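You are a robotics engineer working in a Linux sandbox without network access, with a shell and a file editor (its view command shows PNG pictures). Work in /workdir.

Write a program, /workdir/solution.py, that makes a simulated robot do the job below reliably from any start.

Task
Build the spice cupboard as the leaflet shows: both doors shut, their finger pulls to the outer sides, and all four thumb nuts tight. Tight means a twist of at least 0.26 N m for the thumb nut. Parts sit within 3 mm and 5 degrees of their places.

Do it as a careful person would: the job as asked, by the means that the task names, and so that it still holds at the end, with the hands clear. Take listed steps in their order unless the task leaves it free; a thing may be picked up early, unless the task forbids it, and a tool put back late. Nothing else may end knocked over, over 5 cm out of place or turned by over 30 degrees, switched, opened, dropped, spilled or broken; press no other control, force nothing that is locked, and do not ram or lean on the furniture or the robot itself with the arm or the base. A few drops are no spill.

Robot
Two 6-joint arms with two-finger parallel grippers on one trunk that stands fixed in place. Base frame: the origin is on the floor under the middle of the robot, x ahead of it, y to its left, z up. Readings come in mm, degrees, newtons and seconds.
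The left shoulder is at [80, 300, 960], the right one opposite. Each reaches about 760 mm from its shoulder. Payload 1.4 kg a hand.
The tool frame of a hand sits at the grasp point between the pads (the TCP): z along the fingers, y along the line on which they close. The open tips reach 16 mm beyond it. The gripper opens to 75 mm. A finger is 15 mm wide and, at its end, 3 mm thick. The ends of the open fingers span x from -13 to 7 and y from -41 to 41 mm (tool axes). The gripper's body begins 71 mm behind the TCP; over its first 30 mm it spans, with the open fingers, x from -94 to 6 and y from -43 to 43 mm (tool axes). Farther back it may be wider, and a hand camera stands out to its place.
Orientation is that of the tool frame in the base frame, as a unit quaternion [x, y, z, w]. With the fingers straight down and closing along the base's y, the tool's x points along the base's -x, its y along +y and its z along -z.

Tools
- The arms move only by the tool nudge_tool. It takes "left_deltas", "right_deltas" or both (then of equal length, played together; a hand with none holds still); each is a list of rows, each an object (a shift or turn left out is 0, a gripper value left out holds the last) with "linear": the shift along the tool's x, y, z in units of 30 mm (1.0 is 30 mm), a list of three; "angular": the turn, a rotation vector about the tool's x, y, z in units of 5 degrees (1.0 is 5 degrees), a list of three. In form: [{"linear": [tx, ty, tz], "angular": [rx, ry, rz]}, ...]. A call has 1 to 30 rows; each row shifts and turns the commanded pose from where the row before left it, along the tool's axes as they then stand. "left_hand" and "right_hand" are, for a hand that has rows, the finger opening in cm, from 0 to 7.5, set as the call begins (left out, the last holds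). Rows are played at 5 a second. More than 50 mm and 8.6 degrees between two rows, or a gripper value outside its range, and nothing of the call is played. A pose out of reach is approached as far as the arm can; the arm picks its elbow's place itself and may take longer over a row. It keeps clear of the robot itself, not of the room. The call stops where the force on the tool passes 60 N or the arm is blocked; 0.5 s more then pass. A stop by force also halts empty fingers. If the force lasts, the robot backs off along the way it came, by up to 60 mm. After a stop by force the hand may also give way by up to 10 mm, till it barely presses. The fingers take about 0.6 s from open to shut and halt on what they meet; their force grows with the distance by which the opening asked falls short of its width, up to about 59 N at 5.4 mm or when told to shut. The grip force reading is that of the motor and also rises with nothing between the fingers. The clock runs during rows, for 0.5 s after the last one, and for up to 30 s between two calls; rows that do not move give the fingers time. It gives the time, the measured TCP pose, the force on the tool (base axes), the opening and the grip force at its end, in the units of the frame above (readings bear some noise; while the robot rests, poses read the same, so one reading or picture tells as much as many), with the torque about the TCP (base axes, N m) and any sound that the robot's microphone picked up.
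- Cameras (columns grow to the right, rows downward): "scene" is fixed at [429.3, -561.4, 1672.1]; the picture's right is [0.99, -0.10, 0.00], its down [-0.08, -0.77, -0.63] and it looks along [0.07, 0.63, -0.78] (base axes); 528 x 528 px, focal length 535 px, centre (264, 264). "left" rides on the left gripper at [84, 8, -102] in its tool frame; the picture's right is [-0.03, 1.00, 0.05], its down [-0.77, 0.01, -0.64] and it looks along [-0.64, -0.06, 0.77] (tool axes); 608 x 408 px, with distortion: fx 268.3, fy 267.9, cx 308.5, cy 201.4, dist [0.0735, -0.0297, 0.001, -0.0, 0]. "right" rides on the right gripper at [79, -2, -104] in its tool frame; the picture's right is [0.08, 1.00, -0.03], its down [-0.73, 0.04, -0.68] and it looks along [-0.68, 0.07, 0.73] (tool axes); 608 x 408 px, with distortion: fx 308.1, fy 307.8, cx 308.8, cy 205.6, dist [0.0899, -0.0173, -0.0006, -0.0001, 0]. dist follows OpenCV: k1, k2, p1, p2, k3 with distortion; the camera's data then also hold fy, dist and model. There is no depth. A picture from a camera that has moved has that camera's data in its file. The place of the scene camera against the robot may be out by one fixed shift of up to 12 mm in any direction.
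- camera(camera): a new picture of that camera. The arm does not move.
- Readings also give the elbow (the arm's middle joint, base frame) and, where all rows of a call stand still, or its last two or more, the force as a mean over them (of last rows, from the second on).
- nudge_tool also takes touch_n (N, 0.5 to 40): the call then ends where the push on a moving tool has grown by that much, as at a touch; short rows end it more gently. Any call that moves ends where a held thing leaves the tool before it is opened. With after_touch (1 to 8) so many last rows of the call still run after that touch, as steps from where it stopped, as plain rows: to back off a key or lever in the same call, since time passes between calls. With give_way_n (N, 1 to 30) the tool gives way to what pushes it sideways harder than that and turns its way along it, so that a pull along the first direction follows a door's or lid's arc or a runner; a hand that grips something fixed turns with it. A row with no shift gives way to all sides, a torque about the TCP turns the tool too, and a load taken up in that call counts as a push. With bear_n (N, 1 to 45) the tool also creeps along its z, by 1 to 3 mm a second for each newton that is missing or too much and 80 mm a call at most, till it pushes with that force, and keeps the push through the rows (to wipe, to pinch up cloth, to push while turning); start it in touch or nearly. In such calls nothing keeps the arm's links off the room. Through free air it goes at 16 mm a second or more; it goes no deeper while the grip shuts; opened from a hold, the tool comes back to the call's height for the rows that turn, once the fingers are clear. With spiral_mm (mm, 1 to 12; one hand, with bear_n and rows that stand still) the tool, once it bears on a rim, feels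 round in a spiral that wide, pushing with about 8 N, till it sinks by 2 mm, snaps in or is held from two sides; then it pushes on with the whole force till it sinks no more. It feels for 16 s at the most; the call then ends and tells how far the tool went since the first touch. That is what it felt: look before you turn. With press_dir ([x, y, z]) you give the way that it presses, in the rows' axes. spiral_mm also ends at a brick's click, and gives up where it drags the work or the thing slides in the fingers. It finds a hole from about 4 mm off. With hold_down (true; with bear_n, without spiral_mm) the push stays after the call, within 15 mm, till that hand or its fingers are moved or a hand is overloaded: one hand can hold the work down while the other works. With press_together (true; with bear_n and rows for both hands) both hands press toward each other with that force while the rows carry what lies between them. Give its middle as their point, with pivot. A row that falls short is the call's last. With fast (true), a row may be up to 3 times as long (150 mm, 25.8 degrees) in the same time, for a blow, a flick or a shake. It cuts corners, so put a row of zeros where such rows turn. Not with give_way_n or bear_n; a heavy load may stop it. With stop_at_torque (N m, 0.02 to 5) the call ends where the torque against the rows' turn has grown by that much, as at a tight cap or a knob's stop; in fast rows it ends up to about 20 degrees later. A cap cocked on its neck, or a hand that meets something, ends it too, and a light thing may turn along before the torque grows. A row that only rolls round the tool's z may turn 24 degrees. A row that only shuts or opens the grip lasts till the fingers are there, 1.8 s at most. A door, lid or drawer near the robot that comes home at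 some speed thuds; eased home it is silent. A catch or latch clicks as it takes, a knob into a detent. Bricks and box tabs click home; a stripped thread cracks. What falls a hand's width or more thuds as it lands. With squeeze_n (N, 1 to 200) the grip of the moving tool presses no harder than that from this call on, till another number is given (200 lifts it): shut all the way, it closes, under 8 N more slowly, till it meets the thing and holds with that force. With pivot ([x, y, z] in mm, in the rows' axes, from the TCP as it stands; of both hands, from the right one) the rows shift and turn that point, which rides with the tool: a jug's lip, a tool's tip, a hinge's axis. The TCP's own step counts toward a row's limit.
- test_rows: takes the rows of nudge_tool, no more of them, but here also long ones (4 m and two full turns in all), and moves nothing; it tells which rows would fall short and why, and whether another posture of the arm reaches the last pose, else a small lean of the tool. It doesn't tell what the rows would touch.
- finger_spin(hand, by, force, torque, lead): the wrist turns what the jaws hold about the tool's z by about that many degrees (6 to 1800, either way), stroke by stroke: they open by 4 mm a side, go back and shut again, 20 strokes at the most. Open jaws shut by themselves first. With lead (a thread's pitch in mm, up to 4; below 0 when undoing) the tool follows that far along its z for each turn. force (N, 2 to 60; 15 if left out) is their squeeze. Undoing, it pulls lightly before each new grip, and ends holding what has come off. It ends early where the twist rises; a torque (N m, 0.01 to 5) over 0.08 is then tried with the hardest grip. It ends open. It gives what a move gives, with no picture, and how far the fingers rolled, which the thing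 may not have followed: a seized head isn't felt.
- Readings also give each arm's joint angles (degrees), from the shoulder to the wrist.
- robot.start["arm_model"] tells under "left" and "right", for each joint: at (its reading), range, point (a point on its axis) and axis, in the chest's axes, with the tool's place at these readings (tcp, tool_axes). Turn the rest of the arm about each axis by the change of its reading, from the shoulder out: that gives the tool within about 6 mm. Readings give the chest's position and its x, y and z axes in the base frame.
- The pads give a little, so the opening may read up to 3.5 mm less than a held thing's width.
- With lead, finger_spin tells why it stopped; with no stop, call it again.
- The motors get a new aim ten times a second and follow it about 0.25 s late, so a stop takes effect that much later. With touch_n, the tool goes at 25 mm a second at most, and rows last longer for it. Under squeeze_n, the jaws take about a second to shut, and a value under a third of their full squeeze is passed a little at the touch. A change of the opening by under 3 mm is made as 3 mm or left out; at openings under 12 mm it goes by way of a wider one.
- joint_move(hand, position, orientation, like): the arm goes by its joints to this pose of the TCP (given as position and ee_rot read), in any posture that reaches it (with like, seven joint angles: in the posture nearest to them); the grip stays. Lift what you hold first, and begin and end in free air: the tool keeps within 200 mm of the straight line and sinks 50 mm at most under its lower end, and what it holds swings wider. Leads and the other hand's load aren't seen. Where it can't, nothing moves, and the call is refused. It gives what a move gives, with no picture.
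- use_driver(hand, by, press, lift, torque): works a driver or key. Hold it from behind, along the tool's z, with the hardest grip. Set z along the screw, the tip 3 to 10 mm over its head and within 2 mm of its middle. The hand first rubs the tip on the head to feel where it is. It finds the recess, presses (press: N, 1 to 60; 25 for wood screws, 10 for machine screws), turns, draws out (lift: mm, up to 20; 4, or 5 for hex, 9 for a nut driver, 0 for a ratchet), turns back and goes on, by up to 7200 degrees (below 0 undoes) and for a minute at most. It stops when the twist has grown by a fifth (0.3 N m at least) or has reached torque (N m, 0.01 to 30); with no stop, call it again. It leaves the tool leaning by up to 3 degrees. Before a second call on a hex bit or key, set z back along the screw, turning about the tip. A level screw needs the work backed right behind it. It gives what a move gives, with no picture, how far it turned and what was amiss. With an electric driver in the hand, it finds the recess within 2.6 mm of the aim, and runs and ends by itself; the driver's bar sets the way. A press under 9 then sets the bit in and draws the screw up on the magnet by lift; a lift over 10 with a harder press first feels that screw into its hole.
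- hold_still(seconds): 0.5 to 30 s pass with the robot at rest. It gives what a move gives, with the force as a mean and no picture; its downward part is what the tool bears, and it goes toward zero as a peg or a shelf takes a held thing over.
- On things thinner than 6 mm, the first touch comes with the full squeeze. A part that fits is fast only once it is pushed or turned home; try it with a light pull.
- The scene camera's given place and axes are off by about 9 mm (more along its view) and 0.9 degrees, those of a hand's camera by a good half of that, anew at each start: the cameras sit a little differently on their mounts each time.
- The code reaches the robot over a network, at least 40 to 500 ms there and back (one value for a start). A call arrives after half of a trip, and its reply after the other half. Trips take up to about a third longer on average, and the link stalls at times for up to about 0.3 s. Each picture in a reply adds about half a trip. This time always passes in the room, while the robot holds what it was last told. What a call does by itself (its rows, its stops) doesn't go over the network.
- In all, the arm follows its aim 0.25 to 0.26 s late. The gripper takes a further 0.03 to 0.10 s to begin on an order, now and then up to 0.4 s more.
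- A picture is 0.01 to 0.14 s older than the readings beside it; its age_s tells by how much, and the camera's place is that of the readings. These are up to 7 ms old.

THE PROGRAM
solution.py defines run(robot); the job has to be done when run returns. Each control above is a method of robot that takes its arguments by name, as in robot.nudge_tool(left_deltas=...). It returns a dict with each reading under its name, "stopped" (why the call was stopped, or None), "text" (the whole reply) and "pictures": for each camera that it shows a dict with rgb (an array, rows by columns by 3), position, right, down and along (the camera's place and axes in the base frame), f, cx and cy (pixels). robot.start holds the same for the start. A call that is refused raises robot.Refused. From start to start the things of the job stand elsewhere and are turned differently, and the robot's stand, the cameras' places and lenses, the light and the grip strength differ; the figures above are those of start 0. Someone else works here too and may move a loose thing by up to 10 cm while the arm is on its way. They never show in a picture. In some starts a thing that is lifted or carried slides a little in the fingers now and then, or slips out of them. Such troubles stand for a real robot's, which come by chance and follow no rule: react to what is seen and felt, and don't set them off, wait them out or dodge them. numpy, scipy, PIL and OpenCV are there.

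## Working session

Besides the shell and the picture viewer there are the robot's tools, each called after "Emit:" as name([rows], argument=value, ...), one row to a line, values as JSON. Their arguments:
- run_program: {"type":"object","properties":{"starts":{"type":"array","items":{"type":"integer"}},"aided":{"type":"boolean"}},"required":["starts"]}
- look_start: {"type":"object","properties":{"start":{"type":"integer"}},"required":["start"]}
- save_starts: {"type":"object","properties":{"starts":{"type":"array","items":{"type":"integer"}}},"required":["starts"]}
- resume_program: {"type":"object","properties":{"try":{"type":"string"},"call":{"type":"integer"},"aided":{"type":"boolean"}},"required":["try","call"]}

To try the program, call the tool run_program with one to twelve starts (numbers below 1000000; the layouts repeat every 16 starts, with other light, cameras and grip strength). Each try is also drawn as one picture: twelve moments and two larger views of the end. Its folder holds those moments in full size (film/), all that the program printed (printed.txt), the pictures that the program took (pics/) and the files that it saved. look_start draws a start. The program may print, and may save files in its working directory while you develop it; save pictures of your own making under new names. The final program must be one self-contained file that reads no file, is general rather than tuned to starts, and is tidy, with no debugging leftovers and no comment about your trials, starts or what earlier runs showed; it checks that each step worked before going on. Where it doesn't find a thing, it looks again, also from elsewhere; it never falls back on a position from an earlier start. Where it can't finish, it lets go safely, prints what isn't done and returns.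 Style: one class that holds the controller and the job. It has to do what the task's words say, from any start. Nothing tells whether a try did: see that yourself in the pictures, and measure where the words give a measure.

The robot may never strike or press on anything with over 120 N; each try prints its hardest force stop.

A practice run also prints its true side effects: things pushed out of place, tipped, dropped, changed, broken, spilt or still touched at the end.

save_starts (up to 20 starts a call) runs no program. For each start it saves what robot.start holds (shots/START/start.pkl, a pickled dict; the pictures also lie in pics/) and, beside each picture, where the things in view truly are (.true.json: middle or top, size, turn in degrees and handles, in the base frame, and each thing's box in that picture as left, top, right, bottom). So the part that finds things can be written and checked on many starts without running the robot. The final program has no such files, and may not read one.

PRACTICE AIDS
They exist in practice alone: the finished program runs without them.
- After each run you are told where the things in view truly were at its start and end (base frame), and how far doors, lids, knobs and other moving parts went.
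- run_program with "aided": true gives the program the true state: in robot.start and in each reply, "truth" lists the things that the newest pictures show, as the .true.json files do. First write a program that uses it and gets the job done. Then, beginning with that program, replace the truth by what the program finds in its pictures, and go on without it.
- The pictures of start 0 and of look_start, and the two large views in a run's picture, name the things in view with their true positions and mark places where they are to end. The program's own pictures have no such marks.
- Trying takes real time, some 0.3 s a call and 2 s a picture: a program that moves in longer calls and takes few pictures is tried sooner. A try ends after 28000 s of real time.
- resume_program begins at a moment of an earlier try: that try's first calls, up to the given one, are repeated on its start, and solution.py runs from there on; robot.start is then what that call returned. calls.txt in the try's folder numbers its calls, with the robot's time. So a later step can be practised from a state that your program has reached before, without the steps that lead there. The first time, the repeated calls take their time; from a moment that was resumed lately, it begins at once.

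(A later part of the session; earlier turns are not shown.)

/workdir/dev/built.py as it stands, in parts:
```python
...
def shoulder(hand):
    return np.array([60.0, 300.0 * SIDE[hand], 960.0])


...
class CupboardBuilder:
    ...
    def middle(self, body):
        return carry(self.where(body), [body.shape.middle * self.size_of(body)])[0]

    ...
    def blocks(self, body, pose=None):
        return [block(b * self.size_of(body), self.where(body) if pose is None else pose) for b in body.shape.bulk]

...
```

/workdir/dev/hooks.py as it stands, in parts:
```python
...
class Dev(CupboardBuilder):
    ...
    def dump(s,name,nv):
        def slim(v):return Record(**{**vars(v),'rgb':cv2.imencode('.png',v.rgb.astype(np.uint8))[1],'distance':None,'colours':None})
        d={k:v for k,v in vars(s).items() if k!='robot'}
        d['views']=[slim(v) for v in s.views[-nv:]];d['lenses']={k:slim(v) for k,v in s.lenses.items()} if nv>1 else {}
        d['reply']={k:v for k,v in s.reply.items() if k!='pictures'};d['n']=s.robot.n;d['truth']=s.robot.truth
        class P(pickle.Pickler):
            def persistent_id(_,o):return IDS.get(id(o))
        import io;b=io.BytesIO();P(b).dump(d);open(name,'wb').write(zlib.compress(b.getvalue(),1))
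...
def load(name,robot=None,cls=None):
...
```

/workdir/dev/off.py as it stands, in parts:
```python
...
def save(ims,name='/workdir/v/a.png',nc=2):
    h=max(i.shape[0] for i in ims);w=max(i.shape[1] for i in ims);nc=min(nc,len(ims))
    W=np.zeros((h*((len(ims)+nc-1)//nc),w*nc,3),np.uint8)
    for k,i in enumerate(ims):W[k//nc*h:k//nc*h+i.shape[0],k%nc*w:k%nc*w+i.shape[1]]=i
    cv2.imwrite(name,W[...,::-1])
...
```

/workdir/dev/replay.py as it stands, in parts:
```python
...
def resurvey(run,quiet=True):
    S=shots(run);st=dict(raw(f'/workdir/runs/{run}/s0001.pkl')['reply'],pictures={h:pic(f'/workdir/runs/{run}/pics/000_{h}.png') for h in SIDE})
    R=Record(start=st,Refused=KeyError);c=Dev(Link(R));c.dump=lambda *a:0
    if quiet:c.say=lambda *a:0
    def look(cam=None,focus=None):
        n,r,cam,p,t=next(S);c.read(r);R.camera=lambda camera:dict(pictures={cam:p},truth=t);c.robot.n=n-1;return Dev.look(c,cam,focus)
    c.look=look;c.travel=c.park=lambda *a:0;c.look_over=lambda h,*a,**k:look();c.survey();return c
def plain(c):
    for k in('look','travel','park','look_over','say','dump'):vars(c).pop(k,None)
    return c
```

```bash
cd /workdir && cat src/40_plan* src/50_job* dev/hooks.py dev/ed.py dev/fake.py dev/off.py dev/replay.py dev/sol_job.py; cat sv.py lg.sh; ls; ls runs | wc -l; df -h . | tail -1
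```

```text
    # ------------------------------------------------------------ planning

    def grasps(self, part):
        """All ways to hold a part: pivots on the part, the tool as seen from each, and their costs."""
        holds, folds = HOLDS[part.kind], max(1, SYMMETRY.get(part.kind, 1) // 2)
        pivots = np.array([self.sized(g.edge @ shift(0, 0, -g.depth)) @ shift(0, 0, g.corner) for g in holds])
        pivots = (turn(2, np.arange(folds) * np.pi / folds)[:, None] @ pivots).reshape(-1, 4, 4)
        rest = np.array([g.tool for g in holds] * folds)
        return Record(pivots=pivots, rest=rest, tools=pivots @ rest, cost=np.array([g.cost for g in holds] * folds),
                      width=holds[0].width * self.scale)

    def strain(self, hand, tools, opening, obstacles):
        """A cost for each row of tool poses that grows near joint limits and obstacles; infinite beyond."""
        q, room = self.reach(hand, tools)
        room = room.min(1)
        gap = np.where(room > 0, 5.0, -1.0)
        for k in range(tools.shape[1]):
            rows = np.flatnonzero(gap > 0)
            gap[rows] = np.minimum(gap[rows], self.clearance(hand, q[rows, k], opening, obstacles, most=5.0))
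        return np.where(gap > 0, (1 - room / (12 * DEG)).clip(0) + 0.5 * (1 - gap / 5), np.inf)

    @staticmethod
    def leans(limit):
        return sorted(spread(limit, 6) * DEG, key=abs)

    def picks(self, hand, part, grasps, wanted):
        """For each wanted grasp: the cost of taking the part with it, and how far the fingers must lean."""
        cost, leans = np.full(len(wanted), np.inf), np.zeros(len(wanted))
        for lean in self.leans(PICK_LEANS.get(part.kind, 0)):
            rows = np.flatnonzero(wanted & (cost > abs(lean) * 8))
            tools = self.where(part) @ grasps.pivots[rows] @ turn(1, lean) @ grasps.rest[rows]
            opening = grasps.width + 14 + 10 * abs(lean)
            tools = shift(0, 0, opening / 2 * abs(np.sin(lean))) @ tools
            way = np.stack([tools, tools @ shift(0, 0, -20), tools @ shift(0, 0, -45), shift(0, 0, 26) @ tools], 1)
            new = self.strain(hand, way, opening, self.obstacles()) + abs(lean) * 8
            better = new < cost[rows]
            cost[rows[better]], leans[rows[better]] = new[better], lean
        return cost, leans

    def raised(self, part, place, height, lean=0.0):
        """The part's pose so far over its place, leaning about the edge that is then the lowest."""
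        edge = self.sized(shift(part.shape.bounds[int(lean > 0), 0], 0, 0))
        centred = shift(-edge[0, 3] * (1 - np.cos(lean)) * (part.kind != "shelf"), 0, height)
        return self.where(self.base) @ self.sized(place) @ centred @ edge @ turn(1, lean) @ inverse(edge)

    def placings(self, hand, part, place, grasps):
        """For each grasp: the cost of fitting the part with it, the lean, and the height of letting go."""
        fit = FITS[part.kind]
        entry = (fit.entry - place[2, 3]) * self.scale
        heights = np.r_[entry + 8, np.linspace(entry - 4, 0, 2 + int(entry / 14))]
        cost, leans, ends = np.full(len(grasps.cost), np.inf), np.zeros(len(grasps.cost)), np.zeros(len(grasps.cost))
        obstacles = self.obstacles(part)
        loose = self.gap(self.hand_beads(hand, grasps.width + 14), grasps.tools, self.blocks(part, np.eye(4)), 5.0) > 0
        for lean in self.leans(fit.lean):
            rows, worst = np.flatnonzero(loose & (cost > abs(lean) * 6)), np.zeros(len(cost))
            for height in heights[:2 if lean and "plank" in part.kind else None]:
                tools = self.raised(part, place, height, lean) @ grasps.tools[rows, None]
                worst[rows] = np.maximum(worst[rows], self.strain(hand, tools, grasps.width + 7, obstacles))
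                rows = rows[worst[rows] < np.inf]
                if height < entry and height <= fit.slide * self.scale + 0.5:
                    new = worst[rows] + abs(lean) * 6 + height / 30
                    better = new < cost[rows]
                    cost[rows[better]], leans[rows[better]], ends[rows[better]] = new[better], lean, height
        return cost, leans, ends

    def plan(self, parts, place):
        """The cheapest way to get one of these parts to its place."""
        grasps, options = self.grasps(parts[0]), []
        for hand in SIDE:
            placing, leans, ends = self.placings(hand, parts[0], place, grasps)
            for part in parts:
                picking, slants = self.picks(hand, part, grasps, placing < np.inf)
                total = picking + placing + grasps.cost - self.middle(part)[1] * SIDE[hand] / 1000
                k = total.argmin()
                options.append(Record(cost=total[k], hand=hand, part=part, grasps=grasps, k=k, slant=slants[k],
                                      lean=leans[k], end=ends[k]))
        return min(options, key=lambda o: o.cost)

    # ------------------------------------------------------------ handling

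    def within_reach(self, hand, tool):
        """Joint angles for this pose, or for the nearest one toward the shoulder."""
        back = unit((shoulder(hand) - carry(tool, [(-CRANK, 0, -HAND)])[0]) * (1, 1, 0))
        q, room = self.reach(hand, shift(*np.outer(back, np.arange(0, 150, 3))) @ tool)
        return q[np.argmax(np.minimum(room, 0))]

    def make_way(self, hand, tools):
        """Announces where a hand will go, and has the other arm leave if it is too near."""
        self.arms[hand].ahead = []
        ahead = np.array([self.within_reach(hand, tool) for tool in tools])
        if self.clearance(hand, ahead, 40, self.other_arm(hand), self.arms[hand].load).min() < 24:
            self.park(OTHER[hand])
        self.arms[hand].ahead = list(ahead)

    def pick(self, plan):
        hand, part, grasps, k = plan.hand, plan.part, plan.grasps, plan.k
        arm = self.arms[hand]
        opening = grasps.width + 14 + 10 * abs(plan.slant)

        def tool(back):
            pivot = self.where(part) @ grasps.pivots[k] @ turn(1, plan.slant)
            return shift(0, 0, opening / 2 * abs(np.sin(plan.slant))) @ pivot @ grasps.rest[k] @ shift(0, 0, -back)

        self.make_way(hand, [tool(60), tool(0)])
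        self.travel(hand, self.within_reach(hand, tool(60)), opening)
        self.doubt(part, (1.5, 1.5, 0.5, 0.5, 0.5, 1))
        if not self.look(hand, part):
            raise RuntimeError(f"the {part.kind} is not where it was")
        self.settle(hand, tool(45), within=1.5)
        self.look(hand, part)
        self.settle(hand, tool(0), within=0.8)
        self.look(hand, part)
        self.settle(hand, tool(0), within=0.8)
        off = six_of(inverse(self.where(hand)) @ tool(0)) * (1, 0, 1, 0, 1, 0)
        self.grip(hand, 0, rest=3)
        self.say('gripped', arm.opening, grasps.width, off)
        if not -4 < arm.opening - grasps.width < 3:
            raise RuntimeError(f"the {part.kind} is not in the fingers")
        self.attach(part, hand, motion(off) @ inverse(grasps.tools[k]), np.zeros(6))
        self.doubt(part, (1, 0.3, 1, 0.7, 1.5, 0.7))
        arm.load = part
        self.glide(hand, [shift(0, 0, 32) @ self.where(hand)])
        arm.ahead = []
        self.look(hand, part)

    def line_up(self, hand, part, goal, points):
        """Servoes a held part to a pose (a function, since it follows the base) under both hands' cameras."""
        for _ in range(4):
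            self.settle(hand, goal(), part, points, within=0.35)
            self.look(hand, part)
            self.look(OTHER[hand], part)
            if self.settle(hand, goal(), part, points, tries=0) < 0.5:
                break

    def fit(self, plan, place):
        hand, part = plan.hand, plan.part
        arm, fit = self.arms[hand], FITS[part.kind]
        entry, points = (fit.entry - place[2, 3]) * self.scale, np.multiply(fit.points, self.scale)

        def pose(height):
            return self.raised(part, place, height, plan.lean)

        def tool(height):
            return pose(height) @ inverse(self.where(part)) @ self.where(hand)

        above = entry + 25 if part.kind == "door" else (ROD_TOP - place[2, 3]) * self.scale + 22
        self.make_way(hand, [tool(above), tool(entry), tool((entry + plan.end) / 2), tool(plan.end), tool(plan.end) @ shift(0, 0, -60)])
        self.travel(hand, self.within_reach(hand, tool(above)))
        self.doubt(part, SLIP)
        self.look(hand, part)
        self.settle(hand, pose(entry + 8), part, points, within=1.5)
        for _ in range(2):
            self.watch(OTHER[hand], part, points)
        self.checkpoint('over')
        self.line_up(hand, part, lambda: pose(entry + 2.5), points)
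        self.glide(hand, [tool(max(plan.end, entry - 12))], stride=3)
        self.report(hand, part, place)
        self.glide(hand, [tool(plan.end - 3 * (plan.end == 0))], stride=8)
        self.report(hand, part, place)
        self.grip(hand, plan.grasps.width + 7, rest=3)
        arm.load, part.placed = None, True
        self.attach(part, self.base, self.sized(place), (0.4, 0.4, 2, 0.5, 0.5, 1))
        self.glide(hand, [self.where(hand) @ shift(0, 0, -55)])
        arm.ahead = []
        self.look(OTHER[hand], part)
        self.report(hand, part, place)
"""dev harness: logging, checkpoints, snapshots"""
import sys;sys.path.insert(0,'/workdir/dev')
from off import *
import traceback,zlib
class Link:
    def __init__(s,robot,n=0):s.r,s.n,s.start,s.Refused=robot,n,robot.start,robot.Refused;s.truth=None
    def __getattr__(s,name):
        def call(**k):
            s.n+=1;r=getattr(s.r,name)(**k)
            if r.get('truth'):s.truth=r['truth']
            if name!='camera':
                ex=[l for l in r['text'].split('\n') if l and not l.startswith(('left_','right_','time_s','chest','left joints','right joints','truth'))]
                if ex or r['stopped']:print('  !',s.n,r['stopped'],ex)
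            return r
        return call
class Dev(CupboardBuilder):
    def say(s,*a):print('[%d %.0fs cpu%.0f]'%(s.robot.n,s.reply['time_s'],time.process_time()),*a)
    def accept(s,fit):
        g=super().accept(fit);s.__dict__.setdefault('fits',[]).append('%.2f/%d%s'%(fit.quality,fit.extent,'' if g else 'X'));return g
    def look(s,camera,focus=None):
        s.fits=[];g=super().look(camera,focus);s.say('look',camera,focus.kind if focus else '',*s.fits)
        s.dump(f's{s.robot.n:04d}.pkl',1);return g
    def note(s,k,a,b,T):s.say('locate',k,'%.2f/%.2f'%(a,b),T[:3,3].round())
    def report(s,hand,part,place):
        s.say('REPORT',part.kind,six_of(inverse(s.where(s.base)@s.sized(place))@s.where(part))/[1,1,1,DEG,DEG,DEG],'F',s.reply[hand+'_ft_force'],'open',s.arms[hand].opening)
    def settle(s,hand,goal,what=None,points=((0,0,10),),within=.6,tries=5):
        s.trace=[];s.aim=(goal,what or hand,points);m=super().settle(hand,goal,what,points,within,tries);s.say('settle',*s.trace,'-> %.2f'%m);s.aim=None;return m
    def glide(s,*a,**k):
        if getattr(s,'aim',None):g,w,p=s.aim;s.trace.append((carry(s.where(w),p)-carry(g,p)).mean(0).round(1))
        return super().glide(*a,**k)
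    def watch(s,hand,part,points):
        def sd():T=s.offset_terms(part,points);return np.sqrt(np.diag(T@s.P@T.T))[:3]
        def at():return carry(inverse(s.where(s.base))@s.where(part),points)
        a,p=sd(),at();g=super().watch(hand,part,points);s.say('watch',a,sd(),'moved',*(at()-p)[:2]);return g
    def dump(s,name,nv):
        def slim(v):return Record(**{**vars(v),'rgb':cv2.imencode('.png',v.rgb.astype(np.uint8))[1],'distance':None,'colours':None})
        d={k:v for k,v in vars(s).items() if k!='robot'}
        d['views']=[slim(v) for v in s.views[-nv:]];d['lenses']={k:slim(v) for k,v in s.lenses.items()} if nv>1 else {}
        d['reply']={k:v for k,v in s.reply.items() if k!='pictures'};d['n']=s.robot.n;d['truth']=s.robot.truth
        class P(pickle.Pickler):
            def persistent_id(_,o):return IDS.get(id(o))
        import io;b=io.BytesIO();P(b).dump(d);open(name,'wb').write(zlib.compress(b.getvalue(),1))
    def checkpoint(s,tag,nv=2):s.dump(f'c{s.robot.n:04d}.pkl',nv);s.say('CHECKPOINT',tag)
    def truth(s,name):
        return [(t['centre'],t['yaw'],t['tilt']) for t in s.robot.truth or [] if KIND.get(t['name'],t['name'])==name]
IDS={id(v):k for k,v in SHAPES.items()}
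def load(name,robot=None,cls=None):
    import io
    class U(pickle.Unpickler):
        def persistent_load(_,k):return SHAPES[k]
    d=U(io.BytesIO(zlib.decompress(open(name,'rb').read()))).load()
    c=object.__new__(cls or Dev);vars(c).update(d);c.robot=Link(robot or Record(start=None,Refused=KeyError),d['n']);c.robot.truth=vars(c).pop('truth')
    def fat(v):
        G=v.given;w=c.prepare(v.camera,dict(rgb=cv2.imdecode(v.rgb,1),f=v.focal[0],fy=v.focal[1],cx=v.centre[0]+.5,cy=v.centre[1]+.5,dist=v.lens,position=G[:3,3],right=G[:3,0],down=G[:3,1],along=G[:3,2]));w.arms=v.arms;return w
    c.views=[fat(v) for v in c.views];c.lenses={k:fat(v) for k,v in c.lenses.items()}
    return c
def harness(robot,job,*resume):
    out=sys.stdout;sys.stdout=open('log.txt','w',buffering=1)
    if robot.start['time_s']>1:
        cs=[load(glob.glob('/workdir/runs/'+r.replace('_','_start').replace(':','*/c')+'.pkl')[0],robot) for r in resume]
        d=[abs(c.reply['time_s']-robot.start['time_s'])+sum(np.abs(np.subtract(c.reply[h+'_position'],robot.start[h+'_position'])).sum() for h in SIDE) for c in cs]
        c=cs[np.argmin(d)];del cs;print('RESUME',resume[np.argmin(d)],min(d));c.read(robot.start)
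    else:c=Dev(Link(robot))
    try:job(c)
    except Exception:traceback.print_exc(file=sys.stdout);c.checkpoint('crash')
    c.say('END');sys.stdout=out
import glob
def sub(a,b,count=1):
    hits=[(p,open(p).read()) for p in sorted(glob.glob('/workdir/src/*.py'))]
    n=sum(s.count(a) for p,s in hits)
    assert n==count,(n,a)
    for p,s in hits:
        if a in s:open(p,'w').write(s.replace(a,b))
def put(name,text):
    """replace a method (text may be empty)"""
    import re
    for p in sorted(glob.glob('/workdir/src/*.py')):
        s=open(p).read();m=re.search(r'(    @\w+\n)?    def %s\(.*?(?=\n    def |\n    @|\n    # ---|\n\ndef |\Z)'%name,s,re.S)
        if m:
            open(p,'w').write(s[:m.start()]+(text.strip('\n')+'\n'+s[m.end():] if text else s[m.end()+1:]));return
    raise KeyError(name)
"""kinematic stand-in for the robot, to catch slips in the code before a run"""
from hooks import *
class Fake:
    Refused=KeyError
    def __init__(s,st,c=None):
        s.start=st;s.t=0;s.T={};s.g={}
        for h in SIDE:
            T=shift(*st[h+'_position']);T[:3,:3]=Rotation.from_quat(st[h+'_ee_rot']).as_matrix();s.T[h]=T;s.g[h]=st[h+'_opening']
    def camera(s,camera):return {'pictures':s.start['pictures']}
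    def nudge_tool(s,**k):
        r={'text':'','stopped':None}
        for h,sd in SIDE.items():
            for row in k.get(h+'_deltas',[]):s.T[h]=s.T[h]@motion(np.r_[np.array(row['linear'])*30,np.array(row['angular'])*5*DEG]);s.t+=.2
            s.g[h]=k.get(h+'_hand',s.g[h]/10)*10;q=backward(h,s.T[h])/DEG
            r.update({h+'_joint angles':[-sd*q[0],q[1],0,q[2],q[3],90+sd*q[4],sd*q[5]],h+'_position':s.T[h][:3,3].copy(),h+'_opening':s.g[h],h+'_ft_force':[0,0,0]})
        s.t+=.5;r['time_s']=s.t;return r
import os;os.environ.setdefault('OPENBLAS_NUM_THREADS','1')
import glob,pickle,time,sys,types
import numpy as np,cv2
cv2.setNumThreads(1)
np.set_printoptions(precision=2,suppress=True,linewidth=200)
_s=''.join(open(f).read() for f in sorted(glob.glob('/workdir/src/*.py')))
if not os.path.exists('/workdir/dev/built.py') or open('/workdir/dev/built.py').read()!=_s:
    open(f'/workdir/dev/built{os.getpid()}','w').write(_s);os.replace(f'/workdir/dev/built{os.getpid()}','/workdir/dev/built.py')
sys.path.insert(0,'/workdir/dev');sys.dont_write_bytecode=True
import built
from built import *
KIND={'short plank':'short plank','long plank':'long plank','double track':'track','notched shelf':'shelf','cabinet top':'top','sliding door':'door','corner post':'post','hanging rail':'rail','thumb nut':'nut'}
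def draw(c,view,bodies=None,z=2,crop=None,gamma=1):
    im=cv2.resize(255*(view.rgb/255)**gamma,None,fx=z,fy=z,interpolation=cv2.INTER_CUBIC).clip(0,255).astype(np.uint8)
    sh=c.visible(view,bodies or c.bodies) if bodies!=[] else None
    if sh:
        e=c.outline(view,sh);off=c.measure(view,e,.8)[0]
        for p,s,o in zip(e.pixels,e.span,off):
            a,b=[tuple(int(v) for v in ((p+k*s*.45+.5)*z-.5)*16) for k in(-1,1)]
            cv2.line(im,a,b,(0,255,0) if abs(o)<.8 else (255,0,0),1,cv2.LINE_AA,4)
    if view.camera!='scene':im=np.ascontiguousarray(im[::-1,::-1])
    if crop:x,y,w=crop;im=im[int(max(0,y-w//2)*z):int((y+w//2)*z),int(max(0,x-w//2)*z):int((x+w//2)*z)]
    return im
def save(ims,name='/workdir/v/a.png',nc=2):
    h=max(i.shape[0] for i in ims);w=max(i.shape[1] for i in ims);nc=min(nc,len(ims))
    W=np.zeros((h*((len(ims)+nc-1)//nc),w*nc,3),np.uint8)
    for k,i in enumerate(ims):W[k//nc*h:k//nc*h+i.shape[0],k%nc*w:k%nc*w+i.shape[1]]=i
    cv2.imwrite(name,W[...,::-1])
def survey(n):
    run=glob.glob(f'/workdir/runs/00[89]_start{48+n}')[0]
    return pickle.load(open(run+'/start.pkl','rb')),[pickle.load(open(f,'rb')) for f in sorted(glob.glob(f'{run}/p0*.pkl'))]
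from hooks import *
import json,io
def raw(f):
    class U(pickle.Unpickler):
        def persistent_load(_,k):return k
    return U(io.BytesIO(zlib.decompress(open(f,'rb').read()))).load()
def pic(f):return dict(json.load(open(f[:-3]+'json')),rgb=cv2.imread(f)[...,::-1])
def shots(run):
    for f in sorted(glob.glob(f'/workdir/runs/{run}/s*.pkl')):
        d=raw(f);v=d['views'][-1];G=v.given;yield d['n'],d['reply'],v.camera,dict(rgb=cv2.imdecode(v.rgb,1),f=v.focal[0],fy=v.focal[1],cx=v.centre[0]+.5,cy=v.centre[1]+.5,dist=v.lens,position=G[:3,3],right=G[:3,0],down=G[:3,1],along=G[:3,2]),d['truth']
def resurvey(run,quiet=True):
    S=shots(run);st=dict(raw(f'/workdir/runs/{run}/s0001.pkl')['reply'],pictures={h:pic(f'/workdir/runs/{run}/pics/000_{h}.png') for h in SIDE})
    R=Record(start=st,Refused=KeyError);c=Dev(Link(R));c.dump=lambda *a:0
    if quiet:c.say=lambda *a:0
    def look(cam=None,focus=None):
        n,r,cam,p,t=next(S);c.read(r);R.camera=lambda camera:dict(pictures={cam:p},truth=t);c.robot.n=n-1;return Dev.look(c,cam,focus)
    c.look=look;c.travel=c.park=lambda *a:0;c.look_over=lambda h,*a,**k:look();c.survey();return c
def plain(c):
    for k in('look','travel','park','look_over','say','dump'):vars(c).pop(k,None)
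    return c
import sys;sys.path.insert(0,'/workdir/dev')
from hooks import *
def job(c):
    c.survey();c.checkpoint('survey',24)
    for kind,place in STEPS[:5]:
        p=c.plan([b for b in c.bodies if b.kind==kind and not b.placed],place)
        c.say('PLAN',kind,p.hand,p.cost,p.k,p.slant,p.lean,p.end);c.job=(p,place)
        c.pick(p);c.fit(p,place);c.checkpoint('done')
def run(robot):harness(robot,job)
"""sv.py RUN id[:x:y:w] ... : overlays of snapshots"""
import sys;sys.path.insert(0,'dev')
from hooks import *
ims=[];run=None;raw=False
for a in sys.argv[1:]:
    if a=='raw':raw=not raw;continue
    if '_' in a:run=a.replace('_','_start') if 'start' not in a else a;continue
    n,*crop=map(int,a.split(':'));c=load(glob.glob(f'runs/{run}*/s{n:04d}.pkl')[0]);v=c.views[-1]
    im=np.ascontiguousarray(draw(c,v,[] if raw else c.bodies+c.racks+(c.arms[v.camera].fingers if v.camera in SIDE else []),z=480/crop[2] if crop else 1,crop=crop,gamma=.8))
    cv2.putText(im,f'{run} {n} {v.camera}',(4,14),0,.45,(255,255,0));ims.append(im)
save(ims,nc=3 if len(ims)!=4 else 2)
for d in runs/$1_start*; do echo "$d: $(grep look $d/log.txt | head -20 | tail -17 | awk '{print $NF}' | tr '\n' ' ')"; grep locate $d/log.txt | sed 's/.*locate //; s/full //; s/ \[.*//' | tr '\n' ';'; tail -1 $d/log.txt; grep -E '^  !|Error' $d/log.txt | cut -c1-200; done
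dev
lg.sh
pics
runs
shots
solution.py
src
src_v1
start0
sv.py
t1.py
t10.py
t11.py
t12.py
t13.py
t14.py
t15.py
t16.py
t17.py
t18.py
t19.py
t2.py
t20.py
t21.py
t22.py
t23.py
t24.py
t25.py
t26.py
t27.py
t28.py
t29.py
t3.py
t30.py
t31.py
t32.py
t33.py
t4.py
t5.py
t6.py
t7.py
t8.py
t9.py
v
57
/dev/vda        252G  6.0G   76G   8% /
```

```bash
cd /workdir; cat t24.py; cat t33.py; cat runs/016_start62/solution.py; ls runs; ls v
```

```text
"""planner feasibility over all layouts, from true positions"""
import sys;sys.path.insert(0,'dev')
from hooks import *
def world(n):
    f=f'v/w{n}.pkl'
    if os.path.exists(f):return load(f)
    st,D=survey(n);c=Dev(Link(Record(start=st,Refused=KeyError)));o=pickle.load(open(f'v/cal{n}.pkl','rb'))
    c.say=lambda *a:0
    c.base=c.new_body('base',o.bodies[0].pose,[1]*6);c.base.placed=True;c.bodies=[c.base];c.x=o.x.copy()
    for i in [1,4,2,6,5,7,11,8,13,12,14,9,0]:
        d=D[i];c.read(d['r']);v=c.prepare(d['cam'],d['pic']);c.views.append(v);c.lenses[v.camera]=v
    c.look=c.park=c.look_over=lambda *a:0;c.find_base=lambda:'left';c.survey()
    for k in('look','park','look_over','find_base','say'):vars(c).pop(k)
    c.dump(f,2);return c
if __name__=='__main__':
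  for n in map(int,sys.argv[1:]):
    c=world(n);out=[];t=time.time()
    for kind,place in STEPS:
        parts=[b for b in c.bodies if b.kind==kind and not b.placed]
        if not parts:out.append(kind[:2]+':?');continue
        p=c.plan(parts,place)
        if p.cost<np.inf:out.append('%s:%s%.0f'%(kind[:3],p.hand[0],p.cost)+(' s%.0f'%(p.slant/DEG) if p.slant else '')+(' L%.0f'%(p.lean/DEG) if p.lean else '')+(' d%.0f'%p.end if p.end else ''))
        else:
            g=p.grasps;out.append(kind[:3].upper()+':X('+''.join(h[0] for h in SIDE if any(np.isfinite(c.picks(h,b,g,g.cost>=0)[0]).any() for b in parts))+'>'+''.join(h[0] for h in SIDE if np.isfinite(c.placings(h,p.part,place,g)[0]).any())+')')
        p.part.placed=True;c.attach(p.part,c.base,c.sized(place),[.1]*6)
    print(n,'%.0fs'%(time.time()-t),'|'.join(out))
import sys;sys.path.insert(0,'dev')
from replay import *
TR=pickle.load(open('v/truths.pkl','rb'))
for run in sys.argv[1:]:
    t=time.process_time();c=resurvey(run);o=[]
    for b in c.bodies[1:]:
        d=[c.middle(b)-t['centre'] for t in TR[int(run.split('start')[1])%16] if KIND.get(t['name'])==b.kind]
        o.append(b.kind[:3]+(str(min(d,key=np.linalg.norm).round().astype(int).tolist()).replace(' ','') if d else ''))
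    print(run,'%.0fs'%(time.process_time()-t),*o);o=[]
    try:
        while '017' in run:c.look();o.append(c.fits[-1].split('/')[0][2:]+'X'*('X' in c.fits[-1]))
    except StopIteration:print('  ',*o)
import sys;sys.path.insert(0,'/workdir/dev')
from hooks import *
import resource
def get(c,kind):
    b=[b for b in c.bodies if b.kind==kind]
    if kind=='track':
        for x in b:c.bodies.remove(x)
        c.look('scene');t=c.truth('track')
        if not t:c.look_over('left',np.array([650,350,730.]));t=c.truth('track')
        (p,yaw,_),=t
        for _ in range(2):c.look_over('left',np.array(p),250)
        b=[c.take_in('track',c.fixed(c.views[-2:]),[(.5,shift(p[0]+dx,p[1],0)@turn(2,(yaw+90)*DEG)) for dx in(-10,0,10)],(8,8,.7,.3,.3,2))]
    return b
def leaflet(c):
    L=[r for r in c.racks if r.kind=='leaflet']
    if not L:return
    for hand,y,z in(('left',90,190),('left',90,70),('right',-90,70),('right',-90,190)):
        t=carry(c.where(L[0]),[(0,y,z)])[0];q,e=c.viewpoints(hand,t,190,(45,75))
        if len(q):c.travel(hand,q[np.argmin(np.linalg.norm(e-carry(c.where(L[0]),[(-160,y,z)]),axis=1))],AJAR);c.look(hand);c.say('LEAFLET')
        if (hand,z) in(('left',70),('right',190)):c.park(hand)
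def only_pick(c,hand,part):
    g=c.grasps(part);cost,sl=c.picks(hand,part,g,g.cost>=0);k=(cost+g.cost).argmin();c.say('PICK',part.kind,cost[k],k,sl[k]/DEG)
    p=Record(hand=hand,part=part,grasps=g,k=k,slant=sl[k])
    if cost[k]<np.inf:c.pick(p);return p
def show(c,hand,part,n=3):
    c.doubt(part,(2,2,3,8,4,2))
    T=shift(380,60*SIDE[hand],1060)@turn(2,-40*DEG*SIDE[hand])@turn(1,-35*DEG)@turn(2,c.joints(hand)[5].clip(-1.5,1.5))@FINGERS_DOWN
    c.travel(hand,c.reach(hand,T)[0]);c.look(hand,part)
    for s in((60,90),(95,115),(110,140),(110,140))[:n]:
        q,e=c.viewpoints(OTHER[hand],c.where(hand)[:3,3],260,s)
        if len(q):c.travel(OTHER[hand],q[0],AJAR);c.look(OTHER[hand],part);c.say('SHOW',c.x[part.index]/[1,1,1,DEG,DEG,DEG],c.reply[hand+'_ft_force'],c.arms[hand].opening)
def nut(c):
    kind,place=STEPS[-2];p=c.plan(get(c,'nut'),place);hand,part=p.hand,p.part;c.say(hand,p.k,p.cost);c.pick(p)
    entry=(ROD_TOP-place[2,3])*c.scale;pts=[(0,0,0)]
    pose=lambda h:c.raised(part,place,h);tool=lambda h:pose(h)@inverse(c.where(part))@c.where(hand)
    c.make_way(hand,[tool(entry+20),tool(0)]);c.travel(hand,c.within_reach(hand,tool(entry+20)))
    spin=np.linspace(-3.1,3.1,63);place=place@turn(2,spin[np.argmin(np.abs(c.reach(hand,pose(entry)@turn(2,spin)@inverse(c.where(part))@c.where(hand))[0][:,5]-1.2))])
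    c.settle(hand,pose(entry+12),part,pts,2,2);c.watch(OTHER[hand],part,pts);c.watch(OTHER[hand],part,pts);c.checkpoint('over')
    def rep(t):c.look(OTHER[hand],part);c.say('NUT',t,six_of(inverse(pose(entry))@c.where(part))[:3],c.reply[hand+'_ft_force'],c.reply[hand+'_ft_torque'],c.arms[hand].opening,[t for t in c.truth('nut') if t[0][2]>800])
    c.settle(hand,pose(entry+3),part,pts,.5,4);rep('above');c.settle(hand,pose(entry+3),part,pts,.5,4)
    c.glide(hand,[tool(entry-7)],stride=2.5,shake=True);rep('down')
    c.park(OTHER[hand]);q,e=c.viewpoints(OTHER[hand],c.middle(part),380,(60,90));c.travel(OTHER[hand],q[np.argmax(np.linalg.norm(e-c.middle(part),axis=1))],AJAR)
    G=inverse(c.where(part))@c.where(hand)
    for i in range(5):
        h=(inverse(pose(0))@c.where(part))[2,3]
        c.glide(hand,[pose(h-4)@turn(2,-a)@G for a in np.linspace(0,2.4,20)]);rep('turned')
        if i==0:c.glide(hand,[shift(0,0,8)@c.where(hand)],stride=3);rep('pulled');c.glide(hand,[pose(h-4)@turn(2,-2.4)@G],stride=3);rep('back')
        h=(inverse(pose(0))@c.where(part))[2,3]
        c.glide(hand,[pose(h)@turn(2,-2.4)@G],opening=38,rest=2);c.glide(hand,[pose(h)@turn(2,-a)@G for a in np.linspace(2.4,0,20)]);c.grip(hand,0,rest=3);c.doubt(part,(1,.1,2,0,0,0));rep('regrip')
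    for lead in(1,2):
        r=c.robot.finger_spin(hand=hand,by=1080,force=20,torque=.35,lead=lead);c.read(r);c.doubt(part,(1,1,3,0,0,0));rep('spin')
def drag(c):
    part,=get(c,'track');hand='left'
    for y,push,d in((60,12,(-35,0)),(60,22,(-20,60))):
        spot=c.middle(part)+(0,0,6)+y*c.where(part)[:3,1]*np.sign(c.where(part)[1,1])
        Ts=np.array([shift(*spot)@turn(2,np.arctan2(spot[1]-300,spot[0]-60))@turn(1,-t*DEG)@turn(2,r)@FINGERS_DOWN@shift(0,0,-16) for t in range(30,72,2) for r in(1.57,-1.57)])
        q,room=c.reach(hand,Ts);k=np.argmax(np.minimum(room,0));T=Ts[k];c.say('DRAG',30+k//2*2,room[k]/DEG)
        c.travel(hand,c.within_reach(hand,shift(0,0,45)@T),0);c.look(hand,part);c.settle(hand,shift(0,0,10)@T,tries=2);c.look(hand,part);c.say(c.truth('track'))
        c.glide(hand,[shift(0,0,-push)@T],stride=4);c.say(c.where(hand)[:3,3]-T[:3,3],c.reply['left_ft_force']);c.look(hand)
        q=c.reach(hand,np.array([shift(d[0]*s,d[1]*s,-push)@T for s in np.linspace(0,1,14)]))[0];c.drive(hand,q);c.say(c.where(hand)[:3,3]-T[:3,3],c.reply['left_ft_force'])
        c.glide(hand,[shift(0,0,45)@c.where(hand)]);c.doubt(part,(20,20,0,0,0,10));c.look(hand,part);c.say(c.truth('track'))
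def lean(c,kind,hand='left'):
    part,=get(c,kind)
    if only_pick(c,hand,part):show(c,hand,part,4 if kind=='top' else 2)
def job(c):
    n=int(os.getcwd().split('start')[-1])%16
    c.survey();c.checkpoint('survey',24);c.say('MEM',resource.getrusage(0).ru_maxrss/1e3)
    if n!=14:leaflet(c)
    {14:nut,13:lambda c:lean(c,'top','right'),3:drag,8:lambda c:lean(c,'track'),6:lambda c:lean(c,'rail'),12:lambda c:lean(c,'top','right')}[n](c)
def run(robot):harness(robot,job)
002_start6
003_start6
004_start14
004_start21
004_start30
004_start5
005_start6
006_start4
007_start22
007_start38
007_start6
008_start48
008_start49
008_start50
008_start51
008_start52
008_start53
008_start54
008_start55
009_start56
009_start57
009_start58
009_start59
009_start60
009_start61
009_start62
009_start63
010_start48
010_start49
010_start50
010_start51
010_start52
010_start53
010_start54
010_start55
011_start48
011_start49
011_start53
011_start57
012_start61
012_start62
013_start48
013_start62
014_start62
015_start62
016_start51
016_start54
016_start56
016_start60
016_start61
016_start62
017_start56
017_start57
017_start58
017_start59
017_start62
017_start63
007_start22.pkl
007_start22_cams.pkl
007_start38.pkl
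007_start6.pkl
007_start6_cams.pkl
F.pkl
N_007_start22.pkl
N_007_start6.pkl
a.png
b.png
ba_017_start56.pkl
ba_017_start57.pkl
ba_017_start58.pkl
ba_017_start59.pkl
ba_017_start62.pkl
ba_017_start63.pkl
c.png
cal0.pkl
cal1.pkl
cal10.pkl
cal11.pkl
cal12.pkl
cal13.pkl
cal14.pkl
cal15.pkl
cal2.pkl
cal3.pkl
cal4.pkl
cal5.pkl
cal6.pkl
cal7.pkl
cal8.pkl
cal9.pkl
d.png
det0.pkl
det1.pkl
det10.pkl
det11.pkl
det12.pkl
det13.pkl
det14.pkl
det15.pkl
det2.pkl
det3.pkl
det4.pkl
det5.pkl
det6.pkl
det7.pkl
det8.pkl
det9.pkl
m0.png
m1.png
m2.png
m3.png
o1
o1.txt
o2
sv48.pkl
sv49.pkl
sv53.pkl
sv57.pkl
tmp
truths.pkl
w0.pkl
w1.pkl
w10.pkl
w11.pkl
w12.pkl
w13.pkl
w14.pkl
w15.pkl
w2.pkl
w3.pkl
w4.pkl
w5.pkl
w6.pkl
w7.pkl
w8.pkl
w9.pkl
```

View /workdir/start0/pics/000_scene.png

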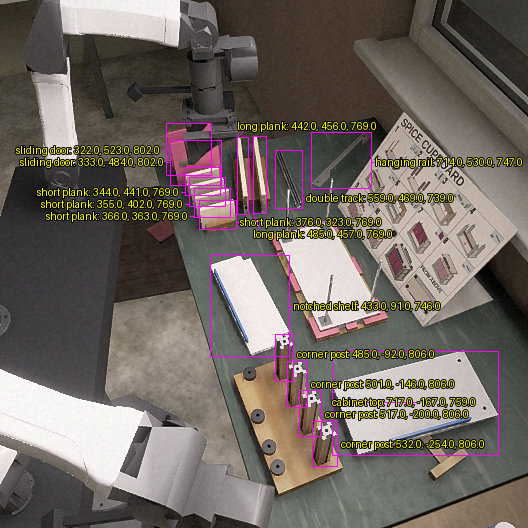

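```bash
cd /workdir && cat > t34.py <<'EOF'
"""survey replay vs truth; saves worlds v/w{n}.pkl"""
import sys;sys.path.insert(0,'dev')
from replay import *
TR=pickle.load(open('v/truths.pkl','rb'))
RUNS={0:'011_start48',1:'011_start49',2:'010_start50',3:'016_start51',4:'010_start52',5:'011_start53',6:'016_start54',7:'010_start55',8:'017_start56',9:'017_start57',10:'017_start58',11:'017_start59',12:'016_start60',13:'016_start61',14:'017_start62',15:'017_start63'}
def check(c,n):
    o=[]
    for t in TR[n]:
        k=KIND.get(t['name'])
        if not k:continue
        d=[c.middle(b)-t['centre'] for b in c.bodies if b.kind==k]
        d=min(d,key=np.linalg.norm) if d else None
        if d is None:o.append(k+':none')
        elif np.linalg.norm(d)>3:o.append(k[:5]+str(d.round().astype(int).tolist()).replace(' ',''))
    return o+['nuts %d'%sum(b.kind=='nut' for b in c.bodies),'racks %d'%len(c.racks)]
if __name__=='__main__':
  for n in map(int,sys.argv[1:]):
    t=time.process_time()
    try:c=plain(resurvey(RUNS[n]))
    except Exception as e:print(n,'FAIL',repr(e));continue
    c.dump(f'v/w{n}.pkl',26);print(n,'%.0fs'%(time.process_time()-t),*check(c,n),flush=True)
EOF
python -c "
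import pickle
T=pickle.load(open('v/truths.pkl','rb'));print(T[0])"
(python t34.py 0 1 2 3 4 5 6 7 > v/o1 2>&1 &  python t34.py 8 9 10 11 12 13 14 15 > v/o2 2>&1; wait); cat v/o1 v/o2
```

```text
[{'name': 'double track', 'centre': [559.0, 469.0, 739.0], 'size': [218.0, 16.0, 12.0], 'yaw': -82.0, 'tilt': 0, 'foot_top_z': [733.0, 745.0]}, {'name': 'short plank', 'centre': [344.0, 441.0, 769.0], 'size': [83.0, 10.0, 60.0], 'yaw': -165.0, 'tilt': 0, 'foot_top_z': [739.0, 799.0]}, {'name': 'short plank', 'centre': [355.0, 402.0, 769.0], 'size': [83.0, 10.0, 60.0], 'yaw': -165.0, 'tilt': 0, 'foot_top_z': [739.0, 799.0]}, {'name': 'short plank', 'centre': [366.0, 363.0, 769.0], 'size': [83.0, 10.0, 60.0], 'yaw': -165.0, 'tilt': 0, 'foot_top_z': [739.0, 799.0]}, {'name': 'notched shelf', 'centre': [433.0, 91.0, 746.0], 'size': [243.0, 90.0, 25.0], 'yaw': -72.0, 'tilt': 0, 'foot_top_z': [733.0, 758.0]}, {'name': 'short plank', 'centre': [376.0, 323.0, 769.0], 'size': [83.0, 10.0, 60.0], 'yaw': -165.0, 'tilt': 0, 'foot_top_z': [739.0, 799.0]}, {'name': 'long plank', 'centre': [442.0, 456.0, 769.0], 'size': [218.0, 10.0, 60.0], 'yaw': 91.0, 'tilt': 0, 'foot_top_z': [739.0, 799.0]}, {'name': 'long plank', 'centre': [485.0, 457.0, 769.0], 'size': [218.0, 10.0, 60.0], 'yaw': 91.0, 'tilt': 0, 'foot_top_z': [739.0, 799.0]}, {'name': 'cabinet top', 'centre': [717.0, -167.0, 759.0], 'size': [268.0, 132.0, 32.0], 'yaw': 10.0, 'tilt': 3, 'foot_top_z': [738.0, 781.0]}, {'name': 'sliding door', 'centre': [322.0, 523.0, 802.0], 'size': [114.0, 4.0, 126.0], 'yaw': 15.0, 'tilt': 3, 'foot_top_z': [739.0, 865.0]}, {'name': 'sliding door', 'centre': [333.0, 484.0, 802.0], 'size': [114.0, 4.0, 126.0], 'yaw': 15.0, 'tilt': 3, 'foot_top_z': [739.0, 865.0]}, {'name': 'corner post', 'centre': [485.0,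 -92.0, 806.0], 'size': [23.0, 23.0, 134.0], 'yaw': 106.0, 'tilt': 0, 'foot_top_z': [739.0, 872.0]}, {'name': 'hanging rail', 'centre': [714.0, 530.0, 747.0], 'size': [260.0, 26.0, 27.0], 'yaw': -132.0, 'tilt': 0, 'foot_top_z': [733.0, 760.0]}, {'name': 'corner post', 'centre': [501.0, -146.0, 806.0], 'size': [23.0, 23.0, 134.0], 'yaw': 107.0, 'tilt': 0, 'foot_top_z': [739.0, 872.0]}, {'name': 'corner post', 'centre': [517.0, -200.0, 806.0], 'size': [23.0, 23.0, 134.0], 'yaw': 106.0, 'tilt': 0, 'foot_top_z': [739.0, 872.0]}, {'name': 'corner post', 'centre': [532.0, -254.0, 806.0], 'size': [23.0, 23.0, 134.0], 'yaw': 106.0, 'tilt': 0, 'foot_top_z': [739.0, 872.0]}]
0 34s top[-1,-1,5] nuts 4 racks 4
1 35s top[-4,0,3] post[-3,0,0] post[-11,-6,1] post[-4,-1,0] nut[-3,0,0] nut[-4,1,1] nuts 4 racks 4
2 34s track[2,1,-2] nuts 4 racks 4
3 33s top[0,1,4] nuts 4 racks 4
4 33s nuts 4 racks 4
5 33s track:none long [-3,0,2] long [-3,0,2] top[1,2,3] door[-2,0,3] door[-3,-1,2] rail[-4,2,1] nuts 4 racks 4
6 34s top[1,0,3] nuts 4 racks 4
7 29s track[1,3,-1] nuts 2 racks 4
8 35s track[-1,0,-3] short[7,-1,0] nut[-9,52,-1] nut[-32,155,-1] nuts 1 racks 4
9 35s track[6,3,-2] nuts 4 racks 3
10 36s track[0,-6,2] top[0,0,3] nuts 4 racks 4
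11 35s track[396,-927,2] top[0,1,3] door[-3,-1,3] door[-2,-1,2] rail[-2,1,2] nuts 4 racks 4
12 32s top[2,1,3] nuts 3 racks 4
13 34s short[-5,-2,0] nuts 4 racks 4
14 37s top[2,2,4] door[-3,-1,1] rail[-3,2,3] post[4,-1,0] post[3,0,0] nuts 4 racks 3
15 34s top[1,0,5] nuts 4 racks 4
```

```bash
cd /workdir && cat > t35.py <<'EOF'
import sys;sys.path.insert(0,'dev')
from hooks import *
TR=pickle.load(open('v/truths.pkl','rb'))
ims=[]
for n in range(16):
    c=load(f'v/w{n}.pkl');im=np.full((300,520,3),255,np.uint8);s=.36
    P=lambda p:np.int32(np.c_[270-p[:,1]*s,(930-p[:,0])*s])
    for b in c.racks+c.bodies:
        for pl,t in c.blocks(b):cv2.polylines(im,[cv2.convexHull(P(t))],True,{'track':(255,0,0),'rail':(0,150,0),'top':(0,0,255),'shelf':(0,150,255),'door':(255,0,255)}.get(b.kind,(0,0,0)))
    for t in TR[n]:
        if t['name']=='double track':
            d=np.array([np.cos(t['yaw']*DEG),np.sin(t['yaw']*DEG),0])*110;cv2.polylines(im,[P(np.array([t['centre']-d,t['centre']+d]))],False,(255,120,0))
    for h in SIDE:
        for r in(600,700):cv2.circle(im,tuple(P(shoulder(h)[None])[0].tolist()),int(r*s),(200,200,200))
    cv2.putText(im,f'{n} z{c.bench:.0f} s{c.scale:.2f}',(4,14),0,.5,(255,0,0));ims.append(im)
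save(ims,nc=4)
EOF
python t35.py
```

```text
(no output)
```

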